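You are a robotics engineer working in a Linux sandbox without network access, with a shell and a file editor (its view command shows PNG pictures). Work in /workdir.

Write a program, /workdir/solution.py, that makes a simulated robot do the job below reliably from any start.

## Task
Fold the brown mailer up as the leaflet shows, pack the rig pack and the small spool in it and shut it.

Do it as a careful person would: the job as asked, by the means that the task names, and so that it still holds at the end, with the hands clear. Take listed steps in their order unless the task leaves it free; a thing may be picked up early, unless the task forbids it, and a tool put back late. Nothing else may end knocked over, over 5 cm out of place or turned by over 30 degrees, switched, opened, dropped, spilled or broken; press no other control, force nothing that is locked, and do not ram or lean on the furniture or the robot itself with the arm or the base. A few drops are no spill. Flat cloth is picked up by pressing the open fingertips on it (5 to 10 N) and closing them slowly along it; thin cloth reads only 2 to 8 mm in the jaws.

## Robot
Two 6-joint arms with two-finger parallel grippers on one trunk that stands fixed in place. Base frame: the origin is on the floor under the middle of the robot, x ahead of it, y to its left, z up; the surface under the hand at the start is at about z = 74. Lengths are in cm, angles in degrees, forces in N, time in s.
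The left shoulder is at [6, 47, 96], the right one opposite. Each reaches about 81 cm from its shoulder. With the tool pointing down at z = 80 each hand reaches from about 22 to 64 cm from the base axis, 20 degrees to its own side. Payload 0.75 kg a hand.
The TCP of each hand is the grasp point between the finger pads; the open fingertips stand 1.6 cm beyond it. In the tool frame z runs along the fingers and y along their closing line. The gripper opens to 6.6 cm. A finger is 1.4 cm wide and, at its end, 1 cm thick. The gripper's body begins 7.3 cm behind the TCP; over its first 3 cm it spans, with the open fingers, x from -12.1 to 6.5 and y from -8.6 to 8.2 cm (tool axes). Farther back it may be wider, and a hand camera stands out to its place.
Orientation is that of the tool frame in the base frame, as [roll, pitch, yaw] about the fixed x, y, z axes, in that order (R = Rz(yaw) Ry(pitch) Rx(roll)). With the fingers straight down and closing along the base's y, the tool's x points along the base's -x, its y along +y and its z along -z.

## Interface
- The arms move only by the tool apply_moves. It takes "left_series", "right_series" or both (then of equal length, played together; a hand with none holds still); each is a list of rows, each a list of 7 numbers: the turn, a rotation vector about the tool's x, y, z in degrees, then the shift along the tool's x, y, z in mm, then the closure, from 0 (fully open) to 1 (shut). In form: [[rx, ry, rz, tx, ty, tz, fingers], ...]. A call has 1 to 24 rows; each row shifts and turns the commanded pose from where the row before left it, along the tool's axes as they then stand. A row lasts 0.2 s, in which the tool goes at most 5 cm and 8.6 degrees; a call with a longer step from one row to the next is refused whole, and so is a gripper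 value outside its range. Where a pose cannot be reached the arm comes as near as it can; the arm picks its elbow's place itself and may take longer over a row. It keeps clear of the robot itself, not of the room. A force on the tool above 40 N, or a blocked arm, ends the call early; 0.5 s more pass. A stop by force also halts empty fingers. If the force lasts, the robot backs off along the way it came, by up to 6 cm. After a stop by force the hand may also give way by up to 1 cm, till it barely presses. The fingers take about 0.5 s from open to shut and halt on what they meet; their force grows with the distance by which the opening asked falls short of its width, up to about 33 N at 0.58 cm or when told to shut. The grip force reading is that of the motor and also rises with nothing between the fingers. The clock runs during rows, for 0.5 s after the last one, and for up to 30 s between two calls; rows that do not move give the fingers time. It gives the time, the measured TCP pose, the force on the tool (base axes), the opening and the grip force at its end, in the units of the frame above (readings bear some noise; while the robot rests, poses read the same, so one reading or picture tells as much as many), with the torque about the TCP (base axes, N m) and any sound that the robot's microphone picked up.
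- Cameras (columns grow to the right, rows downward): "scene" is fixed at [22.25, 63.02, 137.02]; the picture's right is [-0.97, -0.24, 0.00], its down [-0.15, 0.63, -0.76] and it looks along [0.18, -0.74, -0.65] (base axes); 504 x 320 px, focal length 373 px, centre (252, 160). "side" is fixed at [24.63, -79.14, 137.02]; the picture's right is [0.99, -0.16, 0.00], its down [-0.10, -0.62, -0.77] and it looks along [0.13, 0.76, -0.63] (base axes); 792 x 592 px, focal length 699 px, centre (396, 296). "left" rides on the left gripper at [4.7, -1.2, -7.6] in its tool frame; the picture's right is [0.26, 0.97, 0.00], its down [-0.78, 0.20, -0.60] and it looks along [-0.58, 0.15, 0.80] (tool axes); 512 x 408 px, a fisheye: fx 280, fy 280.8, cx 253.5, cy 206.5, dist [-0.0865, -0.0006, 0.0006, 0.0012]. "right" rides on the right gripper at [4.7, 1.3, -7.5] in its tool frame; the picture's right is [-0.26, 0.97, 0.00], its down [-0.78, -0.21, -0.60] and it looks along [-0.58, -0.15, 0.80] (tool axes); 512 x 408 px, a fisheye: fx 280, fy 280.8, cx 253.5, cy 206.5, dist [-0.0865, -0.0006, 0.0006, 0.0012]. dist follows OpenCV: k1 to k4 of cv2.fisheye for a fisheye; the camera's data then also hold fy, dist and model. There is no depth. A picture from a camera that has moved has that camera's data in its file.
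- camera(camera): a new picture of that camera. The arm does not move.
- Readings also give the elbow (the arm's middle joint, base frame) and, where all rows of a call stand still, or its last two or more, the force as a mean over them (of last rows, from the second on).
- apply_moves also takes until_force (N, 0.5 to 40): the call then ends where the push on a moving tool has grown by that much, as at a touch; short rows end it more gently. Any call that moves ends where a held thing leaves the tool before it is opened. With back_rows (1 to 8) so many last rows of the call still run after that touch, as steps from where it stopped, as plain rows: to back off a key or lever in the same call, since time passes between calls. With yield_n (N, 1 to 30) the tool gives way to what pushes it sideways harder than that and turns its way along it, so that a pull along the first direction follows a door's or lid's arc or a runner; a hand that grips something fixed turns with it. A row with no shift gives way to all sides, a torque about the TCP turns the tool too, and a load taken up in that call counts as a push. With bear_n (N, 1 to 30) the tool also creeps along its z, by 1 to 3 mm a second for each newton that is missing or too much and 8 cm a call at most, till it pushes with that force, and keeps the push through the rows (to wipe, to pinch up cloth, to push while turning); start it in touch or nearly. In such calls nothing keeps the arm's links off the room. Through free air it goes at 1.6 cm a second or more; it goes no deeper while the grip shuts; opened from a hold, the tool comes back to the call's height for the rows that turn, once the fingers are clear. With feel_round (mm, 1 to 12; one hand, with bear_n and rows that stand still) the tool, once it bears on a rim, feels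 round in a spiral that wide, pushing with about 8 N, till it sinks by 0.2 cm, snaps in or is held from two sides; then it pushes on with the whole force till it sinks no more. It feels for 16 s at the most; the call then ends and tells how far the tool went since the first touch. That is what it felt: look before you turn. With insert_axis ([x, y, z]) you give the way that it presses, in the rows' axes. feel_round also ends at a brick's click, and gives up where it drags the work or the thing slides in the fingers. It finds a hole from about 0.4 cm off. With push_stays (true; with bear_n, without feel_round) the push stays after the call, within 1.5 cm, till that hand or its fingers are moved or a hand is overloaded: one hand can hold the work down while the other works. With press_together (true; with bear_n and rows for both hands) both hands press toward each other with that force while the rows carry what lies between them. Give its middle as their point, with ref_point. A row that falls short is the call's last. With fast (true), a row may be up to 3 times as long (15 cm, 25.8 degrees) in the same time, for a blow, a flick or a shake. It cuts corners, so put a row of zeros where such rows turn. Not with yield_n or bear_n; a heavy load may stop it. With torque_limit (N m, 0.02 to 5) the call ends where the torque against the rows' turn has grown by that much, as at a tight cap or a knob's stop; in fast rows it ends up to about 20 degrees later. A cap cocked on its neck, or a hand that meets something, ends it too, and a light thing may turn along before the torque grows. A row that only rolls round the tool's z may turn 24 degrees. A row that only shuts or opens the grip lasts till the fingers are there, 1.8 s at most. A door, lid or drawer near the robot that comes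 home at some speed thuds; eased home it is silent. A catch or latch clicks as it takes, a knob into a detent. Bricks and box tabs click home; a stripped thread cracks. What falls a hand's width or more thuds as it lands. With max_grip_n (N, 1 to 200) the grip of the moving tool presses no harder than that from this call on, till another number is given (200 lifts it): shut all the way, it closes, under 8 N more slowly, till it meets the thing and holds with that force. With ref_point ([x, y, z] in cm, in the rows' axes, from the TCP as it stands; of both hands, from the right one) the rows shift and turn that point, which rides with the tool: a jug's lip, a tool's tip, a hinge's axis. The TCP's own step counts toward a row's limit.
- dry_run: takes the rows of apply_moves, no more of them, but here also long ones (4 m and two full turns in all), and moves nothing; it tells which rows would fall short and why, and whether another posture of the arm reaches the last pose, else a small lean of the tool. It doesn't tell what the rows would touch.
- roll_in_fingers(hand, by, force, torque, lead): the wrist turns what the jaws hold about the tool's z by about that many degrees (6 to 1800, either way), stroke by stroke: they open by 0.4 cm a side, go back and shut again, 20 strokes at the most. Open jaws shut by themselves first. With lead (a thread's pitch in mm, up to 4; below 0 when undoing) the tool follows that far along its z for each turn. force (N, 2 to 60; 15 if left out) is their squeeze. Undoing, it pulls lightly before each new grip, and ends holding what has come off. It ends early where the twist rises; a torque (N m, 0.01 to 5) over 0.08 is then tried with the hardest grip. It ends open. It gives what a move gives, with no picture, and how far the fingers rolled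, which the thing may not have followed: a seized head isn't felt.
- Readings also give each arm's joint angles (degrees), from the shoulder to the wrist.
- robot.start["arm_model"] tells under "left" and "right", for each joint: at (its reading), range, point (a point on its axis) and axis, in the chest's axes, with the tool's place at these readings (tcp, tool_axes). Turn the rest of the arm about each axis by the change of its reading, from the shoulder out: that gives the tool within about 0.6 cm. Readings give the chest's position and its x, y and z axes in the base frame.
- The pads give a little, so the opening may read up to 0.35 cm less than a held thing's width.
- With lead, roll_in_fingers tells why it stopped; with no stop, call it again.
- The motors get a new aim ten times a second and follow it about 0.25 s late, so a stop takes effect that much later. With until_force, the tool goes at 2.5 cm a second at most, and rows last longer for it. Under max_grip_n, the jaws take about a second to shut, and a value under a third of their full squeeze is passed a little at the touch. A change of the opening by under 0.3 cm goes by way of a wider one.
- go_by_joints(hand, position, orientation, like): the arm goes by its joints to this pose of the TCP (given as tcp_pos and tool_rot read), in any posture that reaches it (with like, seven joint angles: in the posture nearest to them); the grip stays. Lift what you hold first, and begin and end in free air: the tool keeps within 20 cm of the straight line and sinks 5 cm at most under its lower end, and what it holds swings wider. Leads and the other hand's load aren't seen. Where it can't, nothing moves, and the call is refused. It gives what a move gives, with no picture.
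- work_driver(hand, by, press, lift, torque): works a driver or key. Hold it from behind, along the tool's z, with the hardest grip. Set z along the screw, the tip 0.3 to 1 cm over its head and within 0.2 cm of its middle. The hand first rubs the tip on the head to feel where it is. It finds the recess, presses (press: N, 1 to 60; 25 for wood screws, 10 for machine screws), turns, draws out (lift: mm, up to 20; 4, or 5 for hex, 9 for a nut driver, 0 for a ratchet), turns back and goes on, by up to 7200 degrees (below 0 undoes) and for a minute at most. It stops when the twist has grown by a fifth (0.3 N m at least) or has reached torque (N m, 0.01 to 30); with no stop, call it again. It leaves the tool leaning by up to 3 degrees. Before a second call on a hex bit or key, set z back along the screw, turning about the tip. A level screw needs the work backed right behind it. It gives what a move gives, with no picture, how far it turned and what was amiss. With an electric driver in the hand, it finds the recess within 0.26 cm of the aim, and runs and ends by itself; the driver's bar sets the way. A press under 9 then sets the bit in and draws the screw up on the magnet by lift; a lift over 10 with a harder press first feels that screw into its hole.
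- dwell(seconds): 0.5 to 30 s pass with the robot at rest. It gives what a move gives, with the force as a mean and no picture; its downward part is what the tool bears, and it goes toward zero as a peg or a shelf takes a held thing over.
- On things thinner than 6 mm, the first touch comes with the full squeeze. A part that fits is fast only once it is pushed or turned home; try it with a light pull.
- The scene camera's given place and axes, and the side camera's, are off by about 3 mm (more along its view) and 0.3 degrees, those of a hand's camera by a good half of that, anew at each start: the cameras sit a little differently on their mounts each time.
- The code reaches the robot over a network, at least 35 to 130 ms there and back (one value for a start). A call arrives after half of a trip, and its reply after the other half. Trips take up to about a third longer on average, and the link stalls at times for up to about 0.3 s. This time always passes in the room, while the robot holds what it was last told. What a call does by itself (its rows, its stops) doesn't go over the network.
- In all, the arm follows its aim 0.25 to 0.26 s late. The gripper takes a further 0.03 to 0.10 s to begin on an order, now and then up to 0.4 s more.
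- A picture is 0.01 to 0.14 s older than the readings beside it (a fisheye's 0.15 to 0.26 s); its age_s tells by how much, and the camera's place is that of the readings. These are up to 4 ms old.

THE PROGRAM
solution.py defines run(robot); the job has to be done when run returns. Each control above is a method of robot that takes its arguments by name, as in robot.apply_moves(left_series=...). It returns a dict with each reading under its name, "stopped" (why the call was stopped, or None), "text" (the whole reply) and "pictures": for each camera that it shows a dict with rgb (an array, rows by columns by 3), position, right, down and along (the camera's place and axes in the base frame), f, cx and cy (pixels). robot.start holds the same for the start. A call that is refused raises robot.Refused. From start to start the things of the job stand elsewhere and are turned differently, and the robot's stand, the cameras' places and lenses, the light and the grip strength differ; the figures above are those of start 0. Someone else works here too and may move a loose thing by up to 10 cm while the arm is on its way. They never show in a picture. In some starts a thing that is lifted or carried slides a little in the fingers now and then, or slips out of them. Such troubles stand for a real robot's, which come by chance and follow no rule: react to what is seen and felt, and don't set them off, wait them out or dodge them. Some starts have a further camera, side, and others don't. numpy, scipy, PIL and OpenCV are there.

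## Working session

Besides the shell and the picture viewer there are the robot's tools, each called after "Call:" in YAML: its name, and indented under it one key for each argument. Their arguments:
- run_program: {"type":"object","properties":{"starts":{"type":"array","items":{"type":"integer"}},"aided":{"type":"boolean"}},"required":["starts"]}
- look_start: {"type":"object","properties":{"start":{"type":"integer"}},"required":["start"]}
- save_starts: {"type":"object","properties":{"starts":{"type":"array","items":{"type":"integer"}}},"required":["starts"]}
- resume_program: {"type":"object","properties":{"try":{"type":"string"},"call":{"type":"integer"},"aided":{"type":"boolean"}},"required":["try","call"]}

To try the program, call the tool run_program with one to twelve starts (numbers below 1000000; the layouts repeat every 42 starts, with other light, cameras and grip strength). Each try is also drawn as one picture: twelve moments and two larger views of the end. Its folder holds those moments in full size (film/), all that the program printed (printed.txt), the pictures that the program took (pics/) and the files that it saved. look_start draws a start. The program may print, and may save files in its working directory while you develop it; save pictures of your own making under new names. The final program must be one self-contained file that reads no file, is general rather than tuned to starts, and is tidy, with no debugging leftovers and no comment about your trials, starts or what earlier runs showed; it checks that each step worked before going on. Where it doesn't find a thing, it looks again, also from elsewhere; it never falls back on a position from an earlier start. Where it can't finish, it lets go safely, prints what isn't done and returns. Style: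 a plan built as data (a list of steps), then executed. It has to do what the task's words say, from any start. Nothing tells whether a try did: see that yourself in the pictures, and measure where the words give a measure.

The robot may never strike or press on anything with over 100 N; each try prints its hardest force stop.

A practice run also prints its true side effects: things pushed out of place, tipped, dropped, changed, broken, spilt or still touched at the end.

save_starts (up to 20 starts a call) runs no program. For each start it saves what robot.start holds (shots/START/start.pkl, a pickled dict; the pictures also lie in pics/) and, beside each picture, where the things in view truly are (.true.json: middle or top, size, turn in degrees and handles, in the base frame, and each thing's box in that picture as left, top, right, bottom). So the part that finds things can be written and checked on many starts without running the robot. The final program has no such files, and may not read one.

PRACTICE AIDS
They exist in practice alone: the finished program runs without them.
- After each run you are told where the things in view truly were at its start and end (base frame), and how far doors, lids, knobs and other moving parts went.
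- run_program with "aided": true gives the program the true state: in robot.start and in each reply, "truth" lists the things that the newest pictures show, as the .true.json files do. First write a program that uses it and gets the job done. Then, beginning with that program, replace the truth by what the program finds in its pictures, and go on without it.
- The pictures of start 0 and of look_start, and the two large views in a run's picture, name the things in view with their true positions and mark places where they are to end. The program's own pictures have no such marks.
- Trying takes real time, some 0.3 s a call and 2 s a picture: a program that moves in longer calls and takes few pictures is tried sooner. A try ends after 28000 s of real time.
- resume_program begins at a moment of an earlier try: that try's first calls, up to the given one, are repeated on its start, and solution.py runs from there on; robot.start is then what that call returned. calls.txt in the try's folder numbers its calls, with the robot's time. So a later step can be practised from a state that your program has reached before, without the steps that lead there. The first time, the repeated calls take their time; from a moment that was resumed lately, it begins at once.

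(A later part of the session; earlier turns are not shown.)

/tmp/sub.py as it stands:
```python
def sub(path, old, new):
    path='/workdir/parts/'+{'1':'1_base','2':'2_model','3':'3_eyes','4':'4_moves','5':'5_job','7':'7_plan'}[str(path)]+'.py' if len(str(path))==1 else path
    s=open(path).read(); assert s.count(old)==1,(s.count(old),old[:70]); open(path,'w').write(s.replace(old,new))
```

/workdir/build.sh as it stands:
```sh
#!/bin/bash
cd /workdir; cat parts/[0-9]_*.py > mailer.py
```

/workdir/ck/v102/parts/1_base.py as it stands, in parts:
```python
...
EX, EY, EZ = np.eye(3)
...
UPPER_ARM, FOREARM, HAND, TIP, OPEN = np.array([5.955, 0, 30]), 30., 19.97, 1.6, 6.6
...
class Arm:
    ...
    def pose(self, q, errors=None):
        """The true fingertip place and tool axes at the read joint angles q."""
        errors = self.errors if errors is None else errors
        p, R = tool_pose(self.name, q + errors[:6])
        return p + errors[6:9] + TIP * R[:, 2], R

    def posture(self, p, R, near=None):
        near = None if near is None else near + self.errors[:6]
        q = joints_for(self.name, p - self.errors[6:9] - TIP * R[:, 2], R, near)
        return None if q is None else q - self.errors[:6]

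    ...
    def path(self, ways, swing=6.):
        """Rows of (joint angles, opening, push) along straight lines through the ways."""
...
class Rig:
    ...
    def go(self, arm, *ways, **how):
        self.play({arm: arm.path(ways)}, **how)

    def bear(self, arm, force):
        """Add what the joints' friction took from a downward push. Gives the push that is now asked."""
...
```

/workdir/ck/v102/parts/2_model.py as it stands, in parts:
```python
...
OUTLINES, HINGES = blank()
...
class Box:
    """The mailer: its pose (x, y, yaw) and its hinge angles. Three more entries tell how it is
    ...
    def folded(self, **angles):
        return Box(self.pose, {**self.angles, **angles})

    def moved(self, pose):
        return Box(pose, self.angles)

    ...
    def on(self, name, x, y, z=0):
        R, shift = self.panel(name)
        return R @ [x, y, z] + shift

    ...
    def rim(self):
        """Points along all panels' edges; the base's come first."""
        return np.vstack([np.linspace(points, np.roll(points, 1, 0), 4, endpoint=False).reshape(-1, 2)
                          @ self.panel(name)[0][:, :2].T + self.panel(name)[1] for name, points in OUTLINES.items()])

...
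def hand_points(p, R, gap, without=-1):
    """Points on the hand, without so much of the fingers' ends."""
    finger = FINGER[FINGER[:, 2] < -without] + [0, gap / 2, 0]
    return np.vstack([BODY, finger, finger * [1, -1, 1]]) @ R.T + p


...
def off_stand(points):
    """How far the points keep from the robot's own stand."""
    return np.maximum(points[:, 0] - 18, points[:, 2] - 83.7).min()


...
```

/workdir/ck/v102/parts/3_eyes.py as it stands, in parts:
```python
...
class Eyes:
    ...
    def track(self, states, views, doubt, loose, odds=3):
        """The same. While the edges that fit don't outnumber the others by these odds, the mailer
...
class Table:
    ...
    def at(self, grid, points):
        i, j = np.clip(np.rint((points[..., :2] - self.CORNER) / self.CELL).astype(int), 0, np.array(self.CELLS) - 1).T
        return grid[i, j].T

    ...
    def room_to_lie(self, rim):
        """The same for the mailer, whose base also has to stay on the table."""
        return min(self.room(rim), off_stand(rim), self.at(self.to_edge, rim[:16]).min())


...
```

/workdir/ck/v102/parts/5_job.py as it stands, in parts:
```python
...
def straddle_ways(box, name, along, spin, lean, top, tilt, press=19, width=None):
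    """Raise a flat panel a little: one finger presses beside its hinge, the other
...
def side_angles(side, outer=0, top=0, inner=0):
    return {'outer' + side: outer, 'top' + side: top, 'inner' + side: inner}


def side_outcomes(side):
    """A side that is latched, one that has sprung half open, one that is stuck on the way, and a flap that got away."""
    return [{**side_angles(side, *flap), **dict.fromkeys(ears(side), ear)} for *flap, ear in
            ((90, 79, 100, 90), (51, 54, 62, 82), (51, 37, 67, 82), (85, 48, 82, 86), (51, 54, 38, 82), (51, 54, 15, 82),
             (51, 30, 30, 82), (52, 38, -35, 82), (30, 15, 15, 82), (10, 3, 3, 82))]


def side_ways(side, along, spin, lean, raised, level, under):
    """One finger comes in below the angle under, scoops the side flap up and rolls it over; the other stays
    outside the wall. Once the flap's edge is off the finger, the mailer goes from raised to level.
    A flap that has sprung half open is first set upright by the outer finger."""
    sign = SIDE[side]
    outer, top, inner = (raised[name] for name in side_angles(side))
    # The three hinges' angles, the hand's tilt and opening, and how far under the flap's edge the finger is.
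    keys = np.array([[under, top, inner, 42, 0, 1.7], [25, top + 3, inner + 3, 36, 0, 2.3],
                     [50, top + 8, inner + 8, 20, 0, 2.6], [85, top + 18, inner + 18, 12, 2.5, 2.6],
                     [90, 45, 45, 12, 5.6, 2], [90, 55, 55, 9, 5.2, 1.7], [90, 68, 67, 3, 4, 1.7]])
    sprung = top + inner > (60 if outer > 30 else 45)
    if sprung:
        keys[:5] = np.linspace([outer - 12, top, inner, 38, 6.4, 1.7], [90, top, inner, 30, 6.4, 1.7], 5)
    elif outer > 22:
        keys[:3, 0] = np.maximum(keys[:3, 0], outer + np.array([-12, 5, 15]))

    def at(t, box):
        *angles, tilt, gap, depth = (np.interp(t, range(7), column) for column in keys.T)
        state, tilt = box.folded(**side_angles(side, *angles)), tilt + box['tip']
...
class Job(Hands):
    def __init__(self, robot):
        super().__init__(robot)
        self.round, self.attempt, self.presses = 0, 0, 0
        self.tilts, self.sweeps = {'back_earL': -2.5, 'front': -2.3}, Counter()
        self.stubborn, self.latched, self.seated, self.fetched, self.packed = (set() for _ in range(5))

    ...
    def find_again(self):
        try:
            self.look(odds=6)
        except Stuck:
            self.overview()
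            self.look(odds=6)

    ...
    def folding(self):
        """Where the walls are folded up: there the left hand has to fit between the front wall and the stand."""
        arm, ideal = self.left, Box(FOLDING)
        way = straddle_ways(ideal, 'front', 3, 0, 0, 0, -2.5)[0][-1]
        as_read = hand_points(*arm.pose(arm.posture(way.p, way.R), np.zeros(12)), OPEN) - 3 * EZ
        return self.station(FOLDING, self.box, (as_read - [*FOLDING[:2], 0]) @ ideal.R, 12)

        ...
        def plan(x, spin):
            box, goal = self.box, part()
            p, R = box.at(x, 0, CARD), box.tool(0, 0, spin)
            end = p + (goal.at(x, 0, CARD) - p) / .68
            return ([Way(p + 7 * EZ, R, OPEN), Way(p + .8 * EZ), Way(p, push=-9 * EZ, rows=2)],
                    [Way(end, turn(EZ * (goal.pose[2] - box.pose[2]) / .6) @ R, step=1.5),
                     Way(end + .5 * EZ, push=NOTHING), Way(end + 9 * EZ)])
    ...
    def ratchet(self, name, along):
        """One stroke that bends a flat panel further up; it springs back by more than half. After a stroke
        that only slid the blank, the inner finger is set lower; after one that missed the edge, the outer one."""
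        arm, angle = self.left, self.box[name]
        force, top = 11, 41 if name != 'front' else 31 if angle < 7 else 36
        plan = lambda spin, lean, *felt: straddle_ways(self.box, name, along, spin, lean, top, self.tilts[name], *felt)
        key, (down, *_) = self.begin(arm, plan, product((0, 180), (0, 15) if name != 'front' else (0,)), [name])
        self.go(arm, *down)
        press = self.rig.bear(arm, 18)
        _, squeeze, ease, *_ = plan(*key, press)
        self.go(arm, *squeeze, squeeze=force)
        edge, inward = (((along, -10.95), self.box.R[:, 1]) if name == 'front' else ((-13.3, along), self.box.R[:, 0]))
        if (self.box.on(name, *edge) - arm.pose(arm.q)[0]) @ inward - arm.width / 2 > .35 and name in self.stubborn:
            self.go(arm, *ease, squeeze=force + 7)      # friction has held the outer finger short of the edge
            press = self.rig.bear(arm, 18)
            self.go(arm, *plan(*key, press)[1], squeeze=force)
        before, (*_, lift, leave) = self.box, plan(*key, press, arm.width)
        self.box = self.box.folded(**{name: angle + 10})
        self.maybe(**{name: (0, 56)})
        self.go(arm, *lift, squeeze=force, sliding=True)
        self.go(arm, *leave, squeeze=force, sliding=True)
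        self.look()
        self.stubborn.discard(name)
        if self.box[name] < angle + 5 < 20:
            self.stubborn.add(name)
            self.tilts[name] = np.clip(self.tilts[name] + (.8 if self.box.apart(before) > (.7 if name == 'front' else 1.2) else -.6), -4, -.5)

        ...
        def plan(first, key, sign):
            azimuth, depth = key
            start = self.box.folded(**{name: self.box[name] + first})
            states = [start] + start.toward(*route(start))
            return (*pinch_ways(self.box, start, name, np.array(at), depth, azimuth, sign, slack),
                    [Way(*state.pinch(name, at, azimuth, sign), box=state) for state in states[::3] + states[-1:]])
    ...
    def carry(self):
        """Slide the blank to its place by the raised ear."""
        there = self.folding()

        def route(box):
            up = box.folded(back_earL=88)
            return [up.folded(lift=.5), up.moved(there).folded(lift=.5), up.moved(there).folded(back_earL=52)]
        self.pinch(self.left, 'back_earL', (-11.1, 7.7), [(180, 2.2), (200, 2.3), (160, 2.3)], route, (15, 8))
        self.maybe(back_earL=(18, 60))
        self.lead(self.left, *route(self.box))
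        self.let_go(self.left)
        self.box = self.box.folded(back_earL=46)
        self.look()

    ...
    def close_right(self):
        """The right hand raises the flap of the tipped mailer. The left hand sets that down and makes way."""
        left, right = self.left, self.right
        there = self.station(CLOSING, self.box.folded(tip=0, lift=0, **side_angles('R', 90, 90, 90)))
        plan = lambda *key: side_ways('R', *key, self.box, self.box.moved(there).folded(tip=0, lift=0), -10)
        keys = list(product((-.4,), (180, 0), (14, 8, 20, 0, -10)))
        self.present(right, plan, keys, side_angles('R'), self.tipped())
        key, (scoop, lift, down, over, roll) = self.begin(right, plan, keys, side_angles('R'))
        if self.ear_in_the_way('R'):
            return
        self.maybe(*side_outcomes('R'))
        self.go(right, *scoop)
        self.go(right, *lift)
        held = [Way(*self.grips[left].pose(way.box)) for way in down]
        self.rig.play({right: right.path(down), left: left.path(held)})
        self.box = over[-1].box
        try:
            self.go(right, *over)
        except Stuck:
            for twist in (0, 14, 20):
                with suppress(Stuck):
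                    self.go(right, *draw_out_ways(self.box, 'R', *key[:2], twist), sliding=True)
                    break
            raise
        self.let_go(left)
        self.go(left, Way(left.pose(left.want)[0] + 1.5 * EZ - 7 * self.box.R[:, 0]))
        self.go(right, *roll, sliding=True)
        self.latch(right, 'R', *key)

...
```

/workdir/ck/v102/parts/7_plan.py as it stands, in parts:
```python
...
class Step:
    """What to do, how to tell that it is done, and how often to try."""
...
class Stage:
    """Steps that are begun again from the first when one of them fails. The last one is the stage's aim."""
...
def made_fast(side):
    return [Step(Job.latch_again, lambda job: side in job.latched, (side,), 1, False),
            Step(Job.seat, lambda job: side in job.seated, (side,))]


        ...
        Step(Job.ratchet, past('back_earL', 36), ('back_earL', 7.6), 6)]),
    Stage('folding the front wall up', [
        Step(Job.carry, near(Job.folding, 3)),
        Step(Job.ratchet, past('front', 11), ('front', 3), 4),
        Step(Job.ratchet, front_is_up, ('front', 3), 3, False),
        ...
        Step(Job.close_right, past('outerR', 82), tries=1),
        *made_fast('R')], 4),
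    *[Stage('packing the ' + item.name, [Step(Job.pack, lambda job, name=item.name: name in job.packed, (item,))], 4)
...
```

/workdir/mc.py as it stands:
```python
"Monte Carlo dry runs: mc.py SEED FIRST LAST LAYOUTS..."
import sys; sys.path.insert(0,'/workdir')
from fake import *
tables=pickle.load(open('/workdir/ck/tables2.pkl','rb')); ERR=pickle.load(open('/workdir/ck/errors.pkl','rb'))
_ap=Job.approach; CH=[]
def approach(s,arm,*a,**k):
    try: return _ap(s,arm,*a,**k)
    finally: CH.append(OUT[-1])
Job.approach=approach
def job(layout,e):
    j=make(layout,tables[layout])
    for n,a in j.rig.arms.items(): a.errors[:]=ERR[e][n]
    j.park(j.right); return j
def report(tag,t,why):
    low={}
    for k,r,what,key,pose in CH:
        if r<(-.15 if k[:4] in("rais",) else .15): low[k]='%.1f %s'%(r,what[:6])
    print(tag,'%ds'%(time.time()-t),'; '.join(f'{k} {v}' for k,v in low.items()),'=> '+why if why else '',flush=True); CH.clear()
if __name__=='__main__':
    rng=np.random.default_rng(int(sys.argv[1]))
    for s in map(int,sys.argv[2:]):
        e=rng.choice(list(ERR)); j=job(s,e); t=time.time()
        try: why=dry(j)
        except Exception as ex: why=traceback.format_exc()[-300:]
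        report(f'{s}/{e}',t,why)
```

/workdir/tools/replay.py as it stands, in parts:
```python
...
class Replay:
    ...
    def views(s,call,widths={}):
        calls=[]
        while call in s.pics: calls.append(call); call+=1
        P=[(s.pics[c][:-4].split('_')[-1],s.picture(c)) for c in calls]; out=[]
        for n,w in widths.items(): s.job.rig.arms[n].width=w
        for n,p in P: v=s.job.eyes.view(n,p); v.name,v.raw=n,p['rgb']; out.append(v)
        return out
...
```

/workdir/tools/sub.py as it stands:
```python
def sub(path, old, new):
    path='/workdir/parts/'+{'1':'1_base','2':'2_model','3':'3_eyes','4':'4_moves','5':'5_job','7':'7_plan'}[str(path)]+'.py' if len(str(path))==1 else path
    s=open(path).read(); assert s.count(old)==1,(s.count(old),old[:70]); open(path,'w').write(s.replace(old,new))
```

View /workdir/view/a.png

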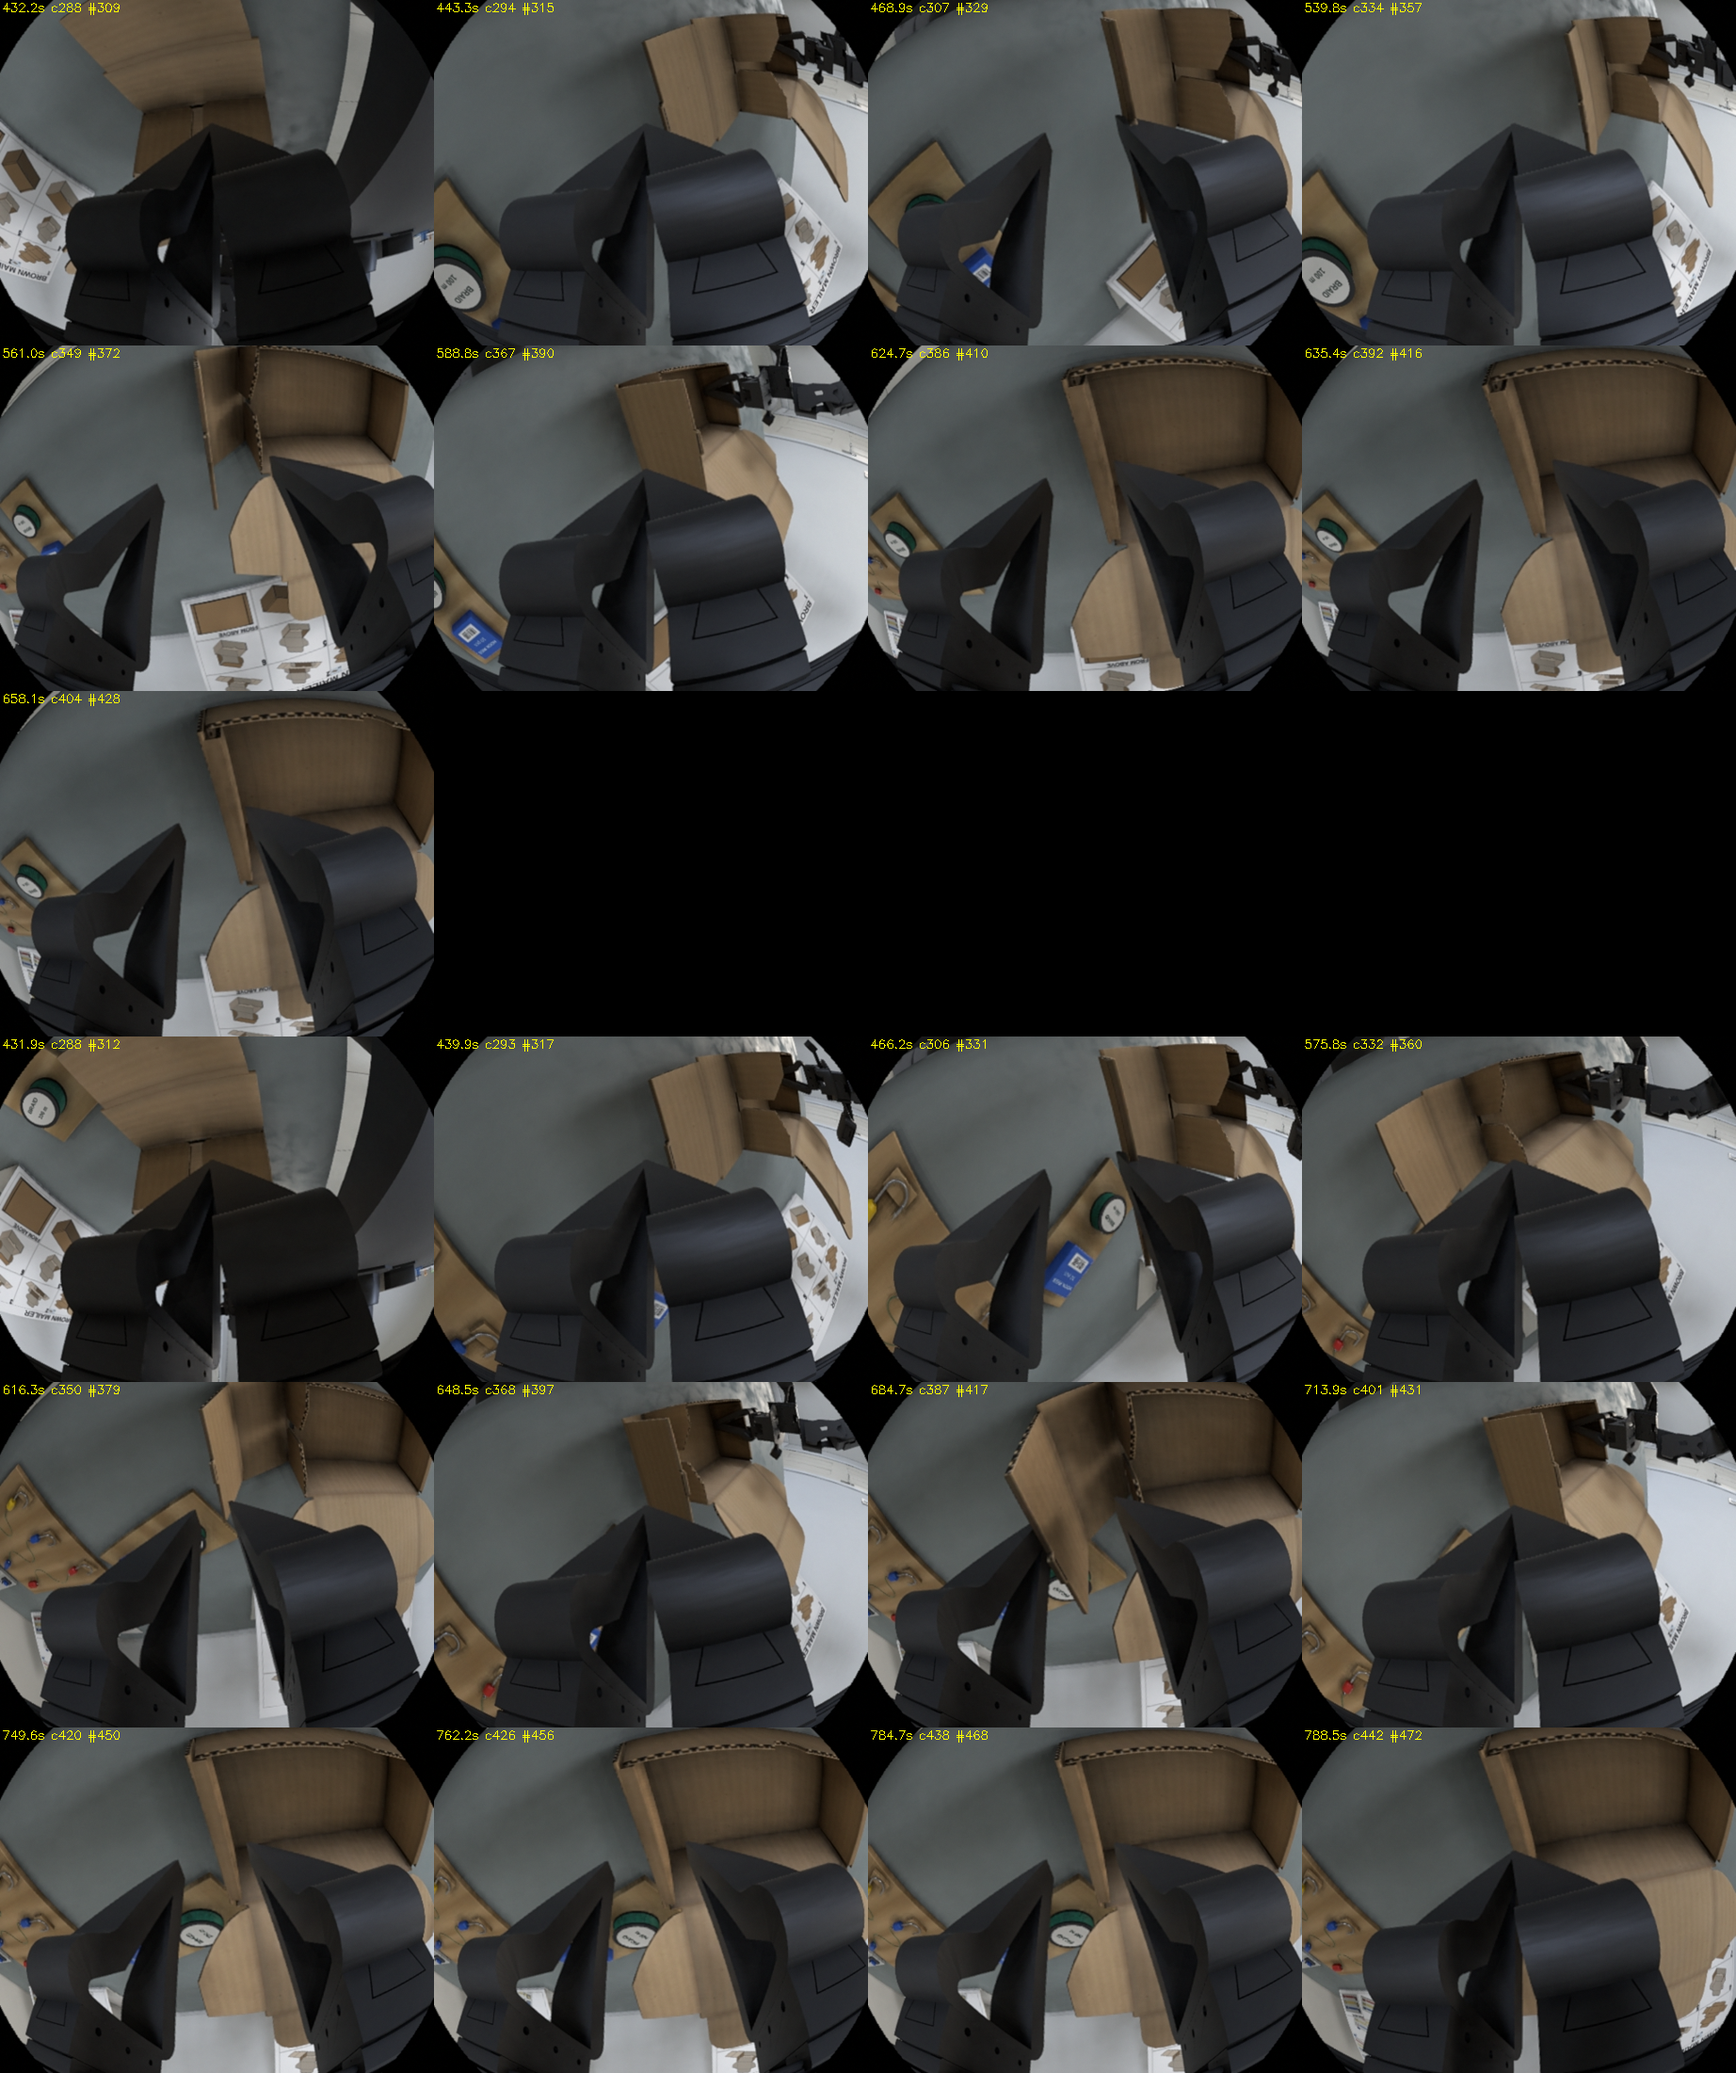

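```bash
cd /workdir; export OMP_NUM_THREADS=1; grep -n "def track" -A32 parts/3_eyes.py | cut -c1-150
cat > /tmp/rt.py <<'E'
import sys; sys.path[:0]=['/workdir','/workdir/tools']
from replay import *
np.set_printoptions(precision=1,suppress=True,linewidth=200)
for run in sys.argv[1:]:
    r=Replay(run); e=r.job.eyes
    P=[l.split() for l in open(f'runs/{run}/printed.txt')]; C=[l.split() for l in open(f'runs/{run}/calls.txt')]
    t0=[float(l[0]) for l in P if l[2:4]==['close','right']][0]
    call=[int(c[0]) for a,c in zip(C,C[1:]) if c[3]=='camera' and a[3]!='camera' and t0+1.5<float(c[1])][0]
    settled={**side_outcomes('L')[0], **side_angles('L',90,91,88)}
    b=Box((32,13,-90),dict(front=86,back=86,lid=-46,wingR=22,back_earR=82,front_earR=82,tip=10,outerR=0,**settled))
    V=r.views(call,dict(left=1.,right=0)); free=[n for n in HINGES if n not in settled]
    d={'x':1,'y':1,'yaw':3,**{n:3 for n in HINGES if b[n]}}
    f=e.track([b],V,d,free,6); g=e.track([f.box],V,{**d,'tip':3,'rock':3,'lift':.5},free,0)
    a=r.job.right; p,R=a.pose(a.q)
    edge=lambda b:b.on('innerR',20.95,0,0)
    print(run,call,f.box.pose,'oR %.0f'%f.box['outerR'],'%d/%d'%(f.right,f.wrong),'->',g.box.pose,'tip %.1f rock %.1f lift %.2f oR %.0f'%tuple(g.box[k] for k in('tip','rock','lift','outerR')),'%d/%d'%(g.right,g.wrong),'hinge dz',(g.box.at(8.8,0,0)-f.box.at(8.8,0,0)),'hand',p,'R',R[:,0],R[:,2],flush=True)
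E
(timeout 80 python /tmp/rt.py 101_start151 103_start157 103_start162 099_start129 > /tmp/o1.txt 2>&1 &) ; timeout 80 python /tmp/rt.py 101_start142 099_start136 099_start138 097_start125 097_start126; cat /tmp/o1.txt
```

```text
398:    def track(self, states, views, doubt, loose, odds=3):
399-        """The same. While the edges that fit don't outnumber the others by these odds, the mailer
400-        is also sought farther off, and then each of its loose hinges at other angles."""
401-        best = self.best_of(states, views, doubt)
402-        if best.right < 3 * best.wrong + 20:
403-            best = max([best] + [self.best_of([state.moved(guess.pose) for state in states], views, {**doubt, 'x': 2, 'y': 2, 'yaw': 5})
404-                                 for guess in search(states[0], views, 13, 40)], key=attrgetter('score'))
405-        for name in loose:
406-            if best.right < odds * best.wrong + 20:
407-                others = [best.box.folded(**{name: best.box[name] + by}) for by in (-42, -28, -14, 14, 28, 42)]
408-                best = self.best_of([best.box] + others, views, {**doubt, name: 8}, 25)
409-        return best
410-
411-
412-class Table:
413-    """What stands on the table: the boards, which are low and lie to the right, and the leaflet, which leans away."""
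414-    CORNER, CELL, CELLS = np.array([10., -50]), .5, (160, 220)
415-
416-    def __init__(self, views, blank):
417-        cells = np.moveaxis(np.indices(self.CELLS), 0, -1) * self.CELL + self.CORNER
418-        points = np.dstack([cells, np.full(self.CELLS, TABLE)])
419-        bare, wood = np.zeros(self.CELLS), np.zeros(self.CELLS)
420-        for view in views:
421-            eye = view.place.position
422-            past_stand = eye[0] + (cells[..., 0] - eye[0]) * (eye[2] - 84) / (eye[2] - TABLE) > 19
423-            steep = -unit(points - eye)[..., 2]
424-            weight = (view.coarse_at(view.hidden.astype(np.float32), points, 1) < .1) * past_stand * steep**2 * (steep > .3)
425-            pixels = view.pixels(points).astype(np.float32)
426-            brown, light = (cv2.remap(image, pixels, None, cv2.INTER_LINEAR) for image in (view.brown, view.light))
427-            plain = (abs(brown) < .035) & (abs(light + .08) < .37)
428-            bare += weight * np.where(plain, 1.5, -1. * (light > -.45))
429-            wood += weight * np.where(brown > .07, 1, -1. * (light > -.45))
430-        under = beyond(((points.reshape(-1, 3) - blank.origin) @ blank.R)[None]).min(0).reshape(self.CELLS) < 1.2
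101_start142 362 [ 32.2  13.2 -90.7] oR 0 341/51 -> [ 32.2  13.3 -90.7] tip 9.5 rock -0.4 lift -0.16 oR 0 341/50 hinge dz [ 0.   0.  -0.3] hand [ 31.4 -10.4  80.6] R [-1.  0.  0.] [ 0.   0.7 -0.7]
101_start151 323 [ 31.9  12.8 -90.4] oR 0 328/45 -> [ 31.7  13.2 -90.2] tip 9.6 rock -0.4 lift 1.25 oR 0 324/32 hinge dz [-0.1  0.4  1.2] hand [ 31.3 -10.5  82.7] R [-1.  0.  0.] [-0.   0.7 -0.7]
103_start157 291 [ 31.8  13.  -90.2] oR 0 345/11 -> [ 31.8  13.  -90.2] tip 10.3 rock -1.0 lift -0.19 oR 0 344/17 hinge dz [-0. -0. -0.] hand [ 31.2 -10.2  81.3] R [-1.  0.  0.] [ 0.   0.7 -0.7]
103_start162 290 [ 31.9  12.9 -91.2] oR 0 396/42 -> [ 31.9  13.  -91.1] tip 9.5 rock -1.0 lift 0.32 oR 0 428/55 hinge dz [-0.   0.1  0.3] hand [ 30.7 -10.6  81.1] R [-1.  0.  0.] [ 0.   0.7 -0.7]
```

```bash
cd /workdir; export OMP_NUM_THREADS=1
cat > /tmp/e.py <<'E'
from sub import sub
sub(5,"def side_ways(side, along, spin, lean, raised, level, under):","def side_ways(side, along, spin, lean, raised, level, under, shallow=0):")
sub(5,"""    sprung = top + inner >""","""    keys[:, 5] -= shallow * np.array([0, .6, 1, 1, .4, 0, 0])
    sprung = top + inner >""")
sub(5,"self.box.moved(there).folded(tip=0, lift=0), -10)","self.box.moved(there).folded(tip=0, lift=0), -10, self.shallow)")
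sub(5,"""        except Stuck:
            for twist in (0, 14, 20):""","""        except Stuck:
            self.shallow = min(self.shallow + .5, 1.1)
            for twist in (0, 14, 20):""")
sub(5,"""        self.tilts, self.sweeps =""","""        self.margin, self.cramped = 0, False    # more room that the left hand needs beside the stand
        self.shallow = .3                       # how much less deep the right finger goes under its flap
        self.tilts, self.sweeps =""")
sub(5,"OPEN) - 3 * EZ\n","OPEN) - [self.margin, 0, 3]\n")
sub(5,"""        self.go(arm, *down)
        press = self.rig.bear(arm, 18)
        _, squeeze, ease, *_ = plan(*key, press)
        self.go(arm, *squeeze, squeeze=force)
""","""        self.cramped = name == 'front'      # unless the hand gets down
        self.go(arm, *down)
        press = self.rig.bear(arm, 18)
        _, squeeze, ease, *_ = plan(*key, press)
        self.go(arm, *squeeze, squeeze=force)
        self.cramped = False
""")
sub(5,'''raised ear."""
        there = self.folding()
''','''raised ear."""
        self.margin, self.cramped = self.margin + 2 * self.cramped, False
        there = self.folding()
''')
sub(7,"""    Stage('folding the front wall up', [
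""","""    Stage('folding the front wall up', [
        Step(Job.carry, lambda job: not job.cramped, tries=1),
""")
sub(7,"*made_fast('R')], 4)","*made_fast('R')], 6)")
E
PYTHONPATH=tools:$PYTHONPATH python /tmp/e.py && ./build.sh
cat > /tmp/t.py <<'E'
import sys; sys.path[:0]=['/workdir','/workdir/tools']
from replay import *
np.set_printoptions(precision=1,suppress=True,linewidth=200)
r=Replay('103_start159'); j=r.job
j.box=Box((34.4,24.7,-84),dict(back_earL=44))
for j.margin in(0,2,4,6):
    f=j.folding(); b=j.box.moved(f); way=straddle_ways(b,'front',3,0,0,0,-2.3)[0][-1]; q=j.left.posture(way.p,way.R)
    print(j.margin,f,'lie %.1f'%j.table.room_to_lie(b.rim()),'hand %.1f'%off_stand(hand_points(*j.left.pose(q,np.zeros(12)),OPEN)-3*EZ))
way=straddle_ways(j.box,'front',3,0,0,0,-2.3)[0][-1]; q=j.left.posture(way.p,way.R); print('as was',off_stand(hand_points(*j.left.pose(q,np.zeros(12)),OPEN)-3*EZ), j.left.errors)
E
(python mc.py 4 38 33 > /tmp/m1.txt 2>&1 &); timeout 100 python /tmp/t.py;  python mc.py 4 39; cat /tmp/m1.txt
```

```text
0 [ 35.  24. -82.] lie 1.5 hand 0.7
2 [ 36.  25. -70.] lie 1.3 hand 2.7
4 [ 37.  24. -70.] lie 0.5 hand 3.7
6 [ 38.  21. -70.] lie 0.0 hand 4.7
as was 0.056766787470465374 [-0.6 -0.2 -0.1  2.4  1.2 -0.6  0.5  0.1 -0.  -0.2  0.3  0. ]
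39/69 26s  
38/69 27s  
```

```bash
cd /workdir; export OMP_NUM_THREADS=1
cat > /tmp/e.py <<'E'
from sub import sub
sub(5,"self.margin + 2 * self.cramped","self.margin + 1.5 * self.cramped")
E
PYTHONPATH=tools:$PYTHONPATH python /tmp/e.py && ./build.sh; cp mailer.py /tmp/mailer_keep.py
sed -i 's/self.margin, self.cramped = 0, False /self.margin, self.cramped = 0, True /' mailer.py; grep -n "self.cramped = 0" mailer.py
(python mc.py 5 33 > /tmp/m1.txt 2>&1 &); python mc.py 6 33; sleep 3; cat /tmp/m1.txt; ./build.sh; cmp mailer.py /tmp/mailer_keep.py
```

```text
1615:        self.margin, self.cramped = 0, True    # more room that the left hand needs beside the stand
33/67 40s hold_back -0.2 things 
33/112 29s hold_back 0.0 things 
```

```bash
cd /workdir; cp mailer.py solution.py; mkdir -p ck/v104; cp -r parts ck/v104/; cp solution.py ck/v104/; python -c "import solution"; grep -n "self.cramped" solution.py
```

```text
1615:        self.margin, self.cramped = 0, False    # more room that the left hand needs beside the stand
1710:        self.cramped = name == 'front'      # unless the hand gets down
1715:        self.cramped = False
1754:        self.margin, self.cramped = self.margin + 1.5 * self.cramped, False
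```

Call:
run_program:
  starts: [159,142,164,165,166,167,168,169,170,171,172,173]

```text
start 159: the program ran to its end; ended at 782 s after 528 calls; force stops 0; side effects: none; picture: runs/105_start159/film.png
truly, at the start (base frame, cm): brown mailer middle [34.1, 24.6, 74.1], turned -123.0 degrees; rig pack middle [36.0, -4.2, 75.7], turned 17.0 degrees; brown mailer inside top [34.4, 24.4, 74.3], turned -123.0 degrees; small spool middle [38.6, -13.2, 75.7], turned 17.0 degrees; brown mailer front wall middle [27.4, 28.9, 74.1], turned to 0.0 degrees (shut 90.0, open 0.0); brown mailer back wall middle [40.9, 20.2, 74.1], turned to -0.0 degrees (shut 90.0, open 0.0); brown mailer right outer wall middle [27.8, 14.7, 74.1], turned to -0.0 degrees (shut 90.0, open 0.0); brown mailer left outer wall middle [40.4, 34.5, 74.1], turned to -0.0 degrees (shut 90.0, open 0.0); brown mailer right front ear middle [21.6, 19.8, 74.1], turned to -0.0 degrees (shut 90.0, open 0.0); brown mailer left front ear middle [33.2, 37.9, 74.1], turned to -0.0 degrees (shut 90.0, open 0.0); brown mailer right back ear middle [35.0, 11.3, 74.1], turned to 0.0 degrees (shut 90.0, open 0.0); brown mailer left back ear middle [46.6, 29.3, 74.1], turned to 0.0 degrees (shut 90.0, open 0.0); brown mailer right wall top middle [26.0, 12.0, 74.1], turned to -0.0 degrees (shut 90.0, open 0.0); brown mailer left wall top middle [42.2, 37.2, 74.1], turned to -0.0 degrees (shut 90.0, open 0.0); brown mailer lid middle [47.5, 16.0, 74.1], turned to -0.0 degrees (shut 90.0, open 0.0); brown mailer right inner wall middle [24.3, 9.3, 74.1], turned to -0.0 degrees (shut 90.0, open 0.0)
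truly, at the end (base frame, cm): brown mailer middle [32.1, 13.8, 74.1], turned -104.0 degrees; blue rig braid middle [37.0, -37.8, 75.0]; red lead weight middle [46.0, -45.7, 75.7], turned -95.0 degrees; blue lead weight middle [37.0, -47.2, 75.7], turned -80.0 degrees; red rig braid middle [45.8, -36.9, 75.0]; rig parts board middle [37.0, -37.5, 74.7], turned -90.0 degrees; brown mailer left wall top middle [34.1, 22.1, 80.0], turned to 89.9 degrees (shut 90.0, open 0.0); yellow lead weight middle [29.6, -44.7, 75.7], turned -104.0 degrees; blue beaded hook middle [36.2, -27.6, 75.6], turned -96.0 degrees; red beaded hook middle [45.9, -26.2, 75.6], turned -76.0 degrees; yellow rig braid middle [29.0, -36.3, 75.0]; brown mailer left outer wall middle [34.2, 22.4, 77.1], turned to 89.5 degrees (shut 90.0, open 0.0); brown mailer left lid wing middle [34.0, 21.1, 77.6], turned to 92.4 degrees (shut 90.0, open 0.0); brown mailer left inner wall middle [34.0, 21.7, 77.1], turned to 89.4 degrees (shut 90.0, open 0.0); brown mailer left front ear middle [31.0, 22.8, 77.1], turned to 89.4 degrees (shut 90.0, open 0.0); yellow beaded hook middle [27.7, -25.8, 75.6], turned -82.0 degrees
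truly, parts that move: brown mailer front wall turns from 90 (shut) to 0 (open) degrees: 0 at the start, 0 to 150.9 on the way, 84.8 at the end; brown mailer back wall turns from 90 (shut) to 0 (open) degrees: -0 at the start, -0.1 to 131.5 on the way, 90.8 at the end; brown mailer right outer wall turns from 90 (shut) to 0 (open) degrees: -0 at the start, -0.1 to 90.5 on the way, 89.5 at the end; brown mailer left outer wall turns from 90 (shut) to 0 (open) degrees: -0 at the start, -0 to 90.5 on the way, 89.5 at the end; brown mailer right front ear turns from 90 (shut) to 0 (open) degrees: -0 at the start, -36.2 to 149.1 on the way, 89.4 at the end; brown mailer left front ear turns from 90 (shut) to 0 (open) degrees: -0 at the start, -36.2 to 141.3 on the way, 89.4 at the end; brown mailer right back ear turns from 90 (shut) to 0 (open) degrees: 0 at the start, -0.8 to 158.9 on the way, 89.4 at the end; brown mailer left back ear turns from 90 (shut) to 0 (open) degrees: 0 at the start, -15.3 to 152.7 on the way, 89.4 at the end
0 s: survey
65 s: drag
76 s: drag
85 s: drag
94 s: drag
103 s: ratchet back earL
116 s: ratchet back earL
128 s: carry
143 s: ratchet front
159 s: ratchet front
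171 s: ratchet front
183 s: ratchet front
195 s: ratchet front
207 s: crease front
248 s: carry
265 s: crease front
303 s: raise back
337 s: hold back
352 s: recline
370 s: fold ear back earL
391 s: fold ear front earL
408 s: fold ear front earL
424 s: right front
438 s: close left
462 s: seat L
472 s: tip up
496 s: fold ear back earR
515 s: fold ear front earR
534 s: close right
573 s: seat R
581 s: pack rig pack
606 s: pack small spool
633 s: hold lid
660 s: clasp lid
678 s: fold wing
694 s: curl tuck
717 s: prop
732 s: tuck in
754 s: press lid

start 142: the program ran to its end; ended at 557 s after 411 calls; force stops 0; side effects: none; picture: runs/105_start142/film.png
truly, at the start (base frame, cm): brown mailer middle [36.7, 28.5, 74.1], turned -79.0 degrees; rig pack middle [59.1, -5.6, 75.7], turned -150.0 degrees; brown mailer inside top [37.1, 28.6, 74.3], turned -79.0 degrees; small spool middle [54.4, 2.5, 75.7], turned -150.0 degrees; rig keeper middle [41.0, -73.0, 75.3], turned -90.0 degrees; blue lead weight middle [42.0, -47.2, 75.7], turned -80.0 degrees; yellow lead weight middle [34.6, -44.7, 75.7], turned -104.0 degrees; red lead weight middle [51.0, -45.7, 75.7], turned -95.0 degrees; brown mailer left back ear middle [42.3, 40.6, 74.1], turned to 0.0 degrees (shut 90.0, open 0.0); blue rig braid middle [42.0, -37.8, 75.0]; rig parts board middle [42.0, -37.5, 74.7], turned -90.0 degrees; brown mailer left wall top middle [33.8, 43.2, 74.1], turned to -0.0 degrees (shut 90.0, open 0.0); brown mailer left outer wall middle [34.4, 40.0, 74.1], turned to -0.0 degrees (shut 90.0, open 0.0); brown mailer left lid wing middle [50.4, 41.2, 74.1], turned to 0.0 degrees (shut 90.0, open 0.0); brown mailer left inner wall middle [33.1, 46.3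, 74.1], turned to -0.0 degrees (shut 90.0, open 0.0); yellow rig braid middle [34.0, -36.3, 75.0]
truly, at the end (base frame, cm): brown mailer middle [31.1, 10.1, 74.1], turned -93.0 degrees; rig pack middle [31.1, 13.2, 75.1], turned -4.0 degrees; brown mailer inside top [31.5, 10.0, 74.3], turned -93.0 degrees; small spool middle [55.0, 2.6, 75.7], turned -152.0 degrees; blue rig braid middle [42.1, -37.8, 75.0]; blue lead weight middle [42.0, -47.2, 75.7], turned -80.0 degrees; yellow lead weight middle [34.6, -44.7, 75.7], turned -104.0 degrees; rig parts board middle [42.1, -37.4, 74.7], turned -90.0 degrees; brown mailer left lid wing middle [41.1, 19.3, 83.2], turned to 0.4 degrees (shut 90.0, open 0.0); yellow rig braid middle [34.1, -36.2, 75.0]; red lead weight middle [51.1, -45.7, 75.7], turned -95.0 degrees; blue beaded hook middle [41.3, -27.5, 75.6], turned -96.0 degrees; red rig braid middle [50.9, -36.9, 75.0]; yellow beaded hook middle [32.8, -25.8, 75.6], turned -82.0 degrees; red beaded hook middle [51.0, -26.2, 75.6], turned -76.0 degrees; brown mailer left wall top middle [31.5, 18.6, 80.0], turned to 88.1 degrees (shut 90.0, open 0.0)
truly, parts that move: brown mailer left back ear turns from 90 (shut) to 0 (open) degrees: 0 at the start, -15.9 to 159.4 on the way, 89.4 at the end; brown mailer left wall top turns from 90 (shut) to 0 (open) degrees: -0 at the start, -0 to 98.4 on the way, 88.1 at the end; brown mailer left outer wall turns from 90 (shut) to 0 (open) degrees: -0 at the start, -0.1 to 90.5 on the way, 89.5 at the end; brown mailer left lid wing turns from 90 (shut) to 0 (open) degrees: 0 at the start, 0 to 0.5 on the way, 0.4 at the end; brown mailer left inner wall turns from 90 (shut) to 0 (open) degrees: -0 at the start, -0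 to 111.8 on the way, 91.2 at the end; brown mailer right inner wall turns from 90 (shut) to 0 (open) degrees: -0 at the start, -0 to 110.7 on the way, 87.2 at the end; brown mailer right wall top turns from 90 (shut) to 0 (open) degrees: -0 at the start, -0.1 to 92.2 on the way, 92.1 at the end; brown mailer right outer wall turns from 90 (shut) to 0 (open) degrees: -0 at the start, -0 to 90.5 on the way, 89.5 at the end
0 s: survey
63 s: drag
75 s: ratchet back earL
87 s: ratchet back earL
98 s: ratchet front
112 s: ratchet front
124 s: ratchet front
136 s: crease front
174 s: carry
189 s: raise back
225 s: hold back
238 s: recline
254 s: fold ear back earL
274 s: fold ear front earL
290 s: fold ear front earL
306 s: right front
320 s: close left
344 s: seat L
353 s: tip up
370 s: fold ear back earR
388 s: fold ear front earR
415 s: fold ear front earR
441 s: close right
476 s: seat R
486 s: pack rig pack
499 s: pack rig pack
507 s: pack rig pack
514 s: pack rig pack
539 s: pack small spool
Trying again: the right arm has no room for the mailer.
539 s: pack small spool
Trying again: the right arm has no room for the mailer.
539 s: pack small spool
Trying again: the right arm has no room for the mailer.
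539 s: pack small spool
Trying again: the right arm has no room for the mailer.
539 s: pack small spool
Trying again: the right arm has no room for the mailer.
539 s: pack small spool
Trying again: the right arm has no room for the mailer.
539 s: pack small spool
Trying again: the right arm has no room for the mailer.
539 s: pack small spool
Trying again: the right arm has no room for the mailer.
Not done: packing the small spool, folding the wings and the tuck flap in and shutting the lid.

start 164: the program ran to its end; ended at 623 s after 424 calls; force stops 0; side effects: none; picture: runs/105_start164/film.png
truly, at the start (base frame, cm): brown mailer middle [38.0, 9.5, 74.1], turned -84.0 degrees; rig pack middle [46.3, -26.9, 75.7], turned 136.0 degrees; brown mailer inside top [38.4, 9.5, 74.3], turned -84.0 degrees; small spool middle [52.8, -20.3, 75.7], turned 136.0 degrees; brown mailer front wall middle [30.0, 8.7, 74.1], turned to 0.0 degrees (shut 90.0, open 0.0); brown mailer left front ear middle [29.0, 19.4, 74.1], turned to -0.0 degrees (shut 90.0, open 0.0); brown mailer left outer wall middle [36.8, 21.2, 74.1], turned to -0.0 degrees (shut 90.0, open 0.0); brown mailer back wall middle [46.0, 10.3, 74.1], turned to -0.0 degrees (shut 90.0, open 0.0); brown mailer right front ear middle [31.2, -2.0, 74.1], turned to -0.0 degrees (shut 90.0, open 0.0); brown mailer left wall top middle [36.5, 24.4, 74.1], turned to -0.0 degrees (shut 90.0, open 0.0); brown mailer right inner wall middle [39.8, -8.6, 74.1], turned to -0.0 degrees (shut 90.0, open 0.0); brown mailer right outer wall middle [39.1, -2.2, 74.1], turned to -0.0 degrees (shut 90.0, open 0.0); brown mailer left back ear middle [44.8, 20.9, 74.1], turned to 0.0 degrees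 (shut 90.0, open 0.0); brown mailer right wall top middle [39.4, -5.5, 74.1], turned to -0.0 degrees (shut 90.0, open 0.0); brown mailer left inner wall middle [36.2, 27.5, 74.1], turned to -0.0 degrees (shut 90.0, open 0.0); brown mailer right back ear middle [46.9, -0.4, 74.1], turned to 0.0 degrees (shut 90.0, open 0.0)
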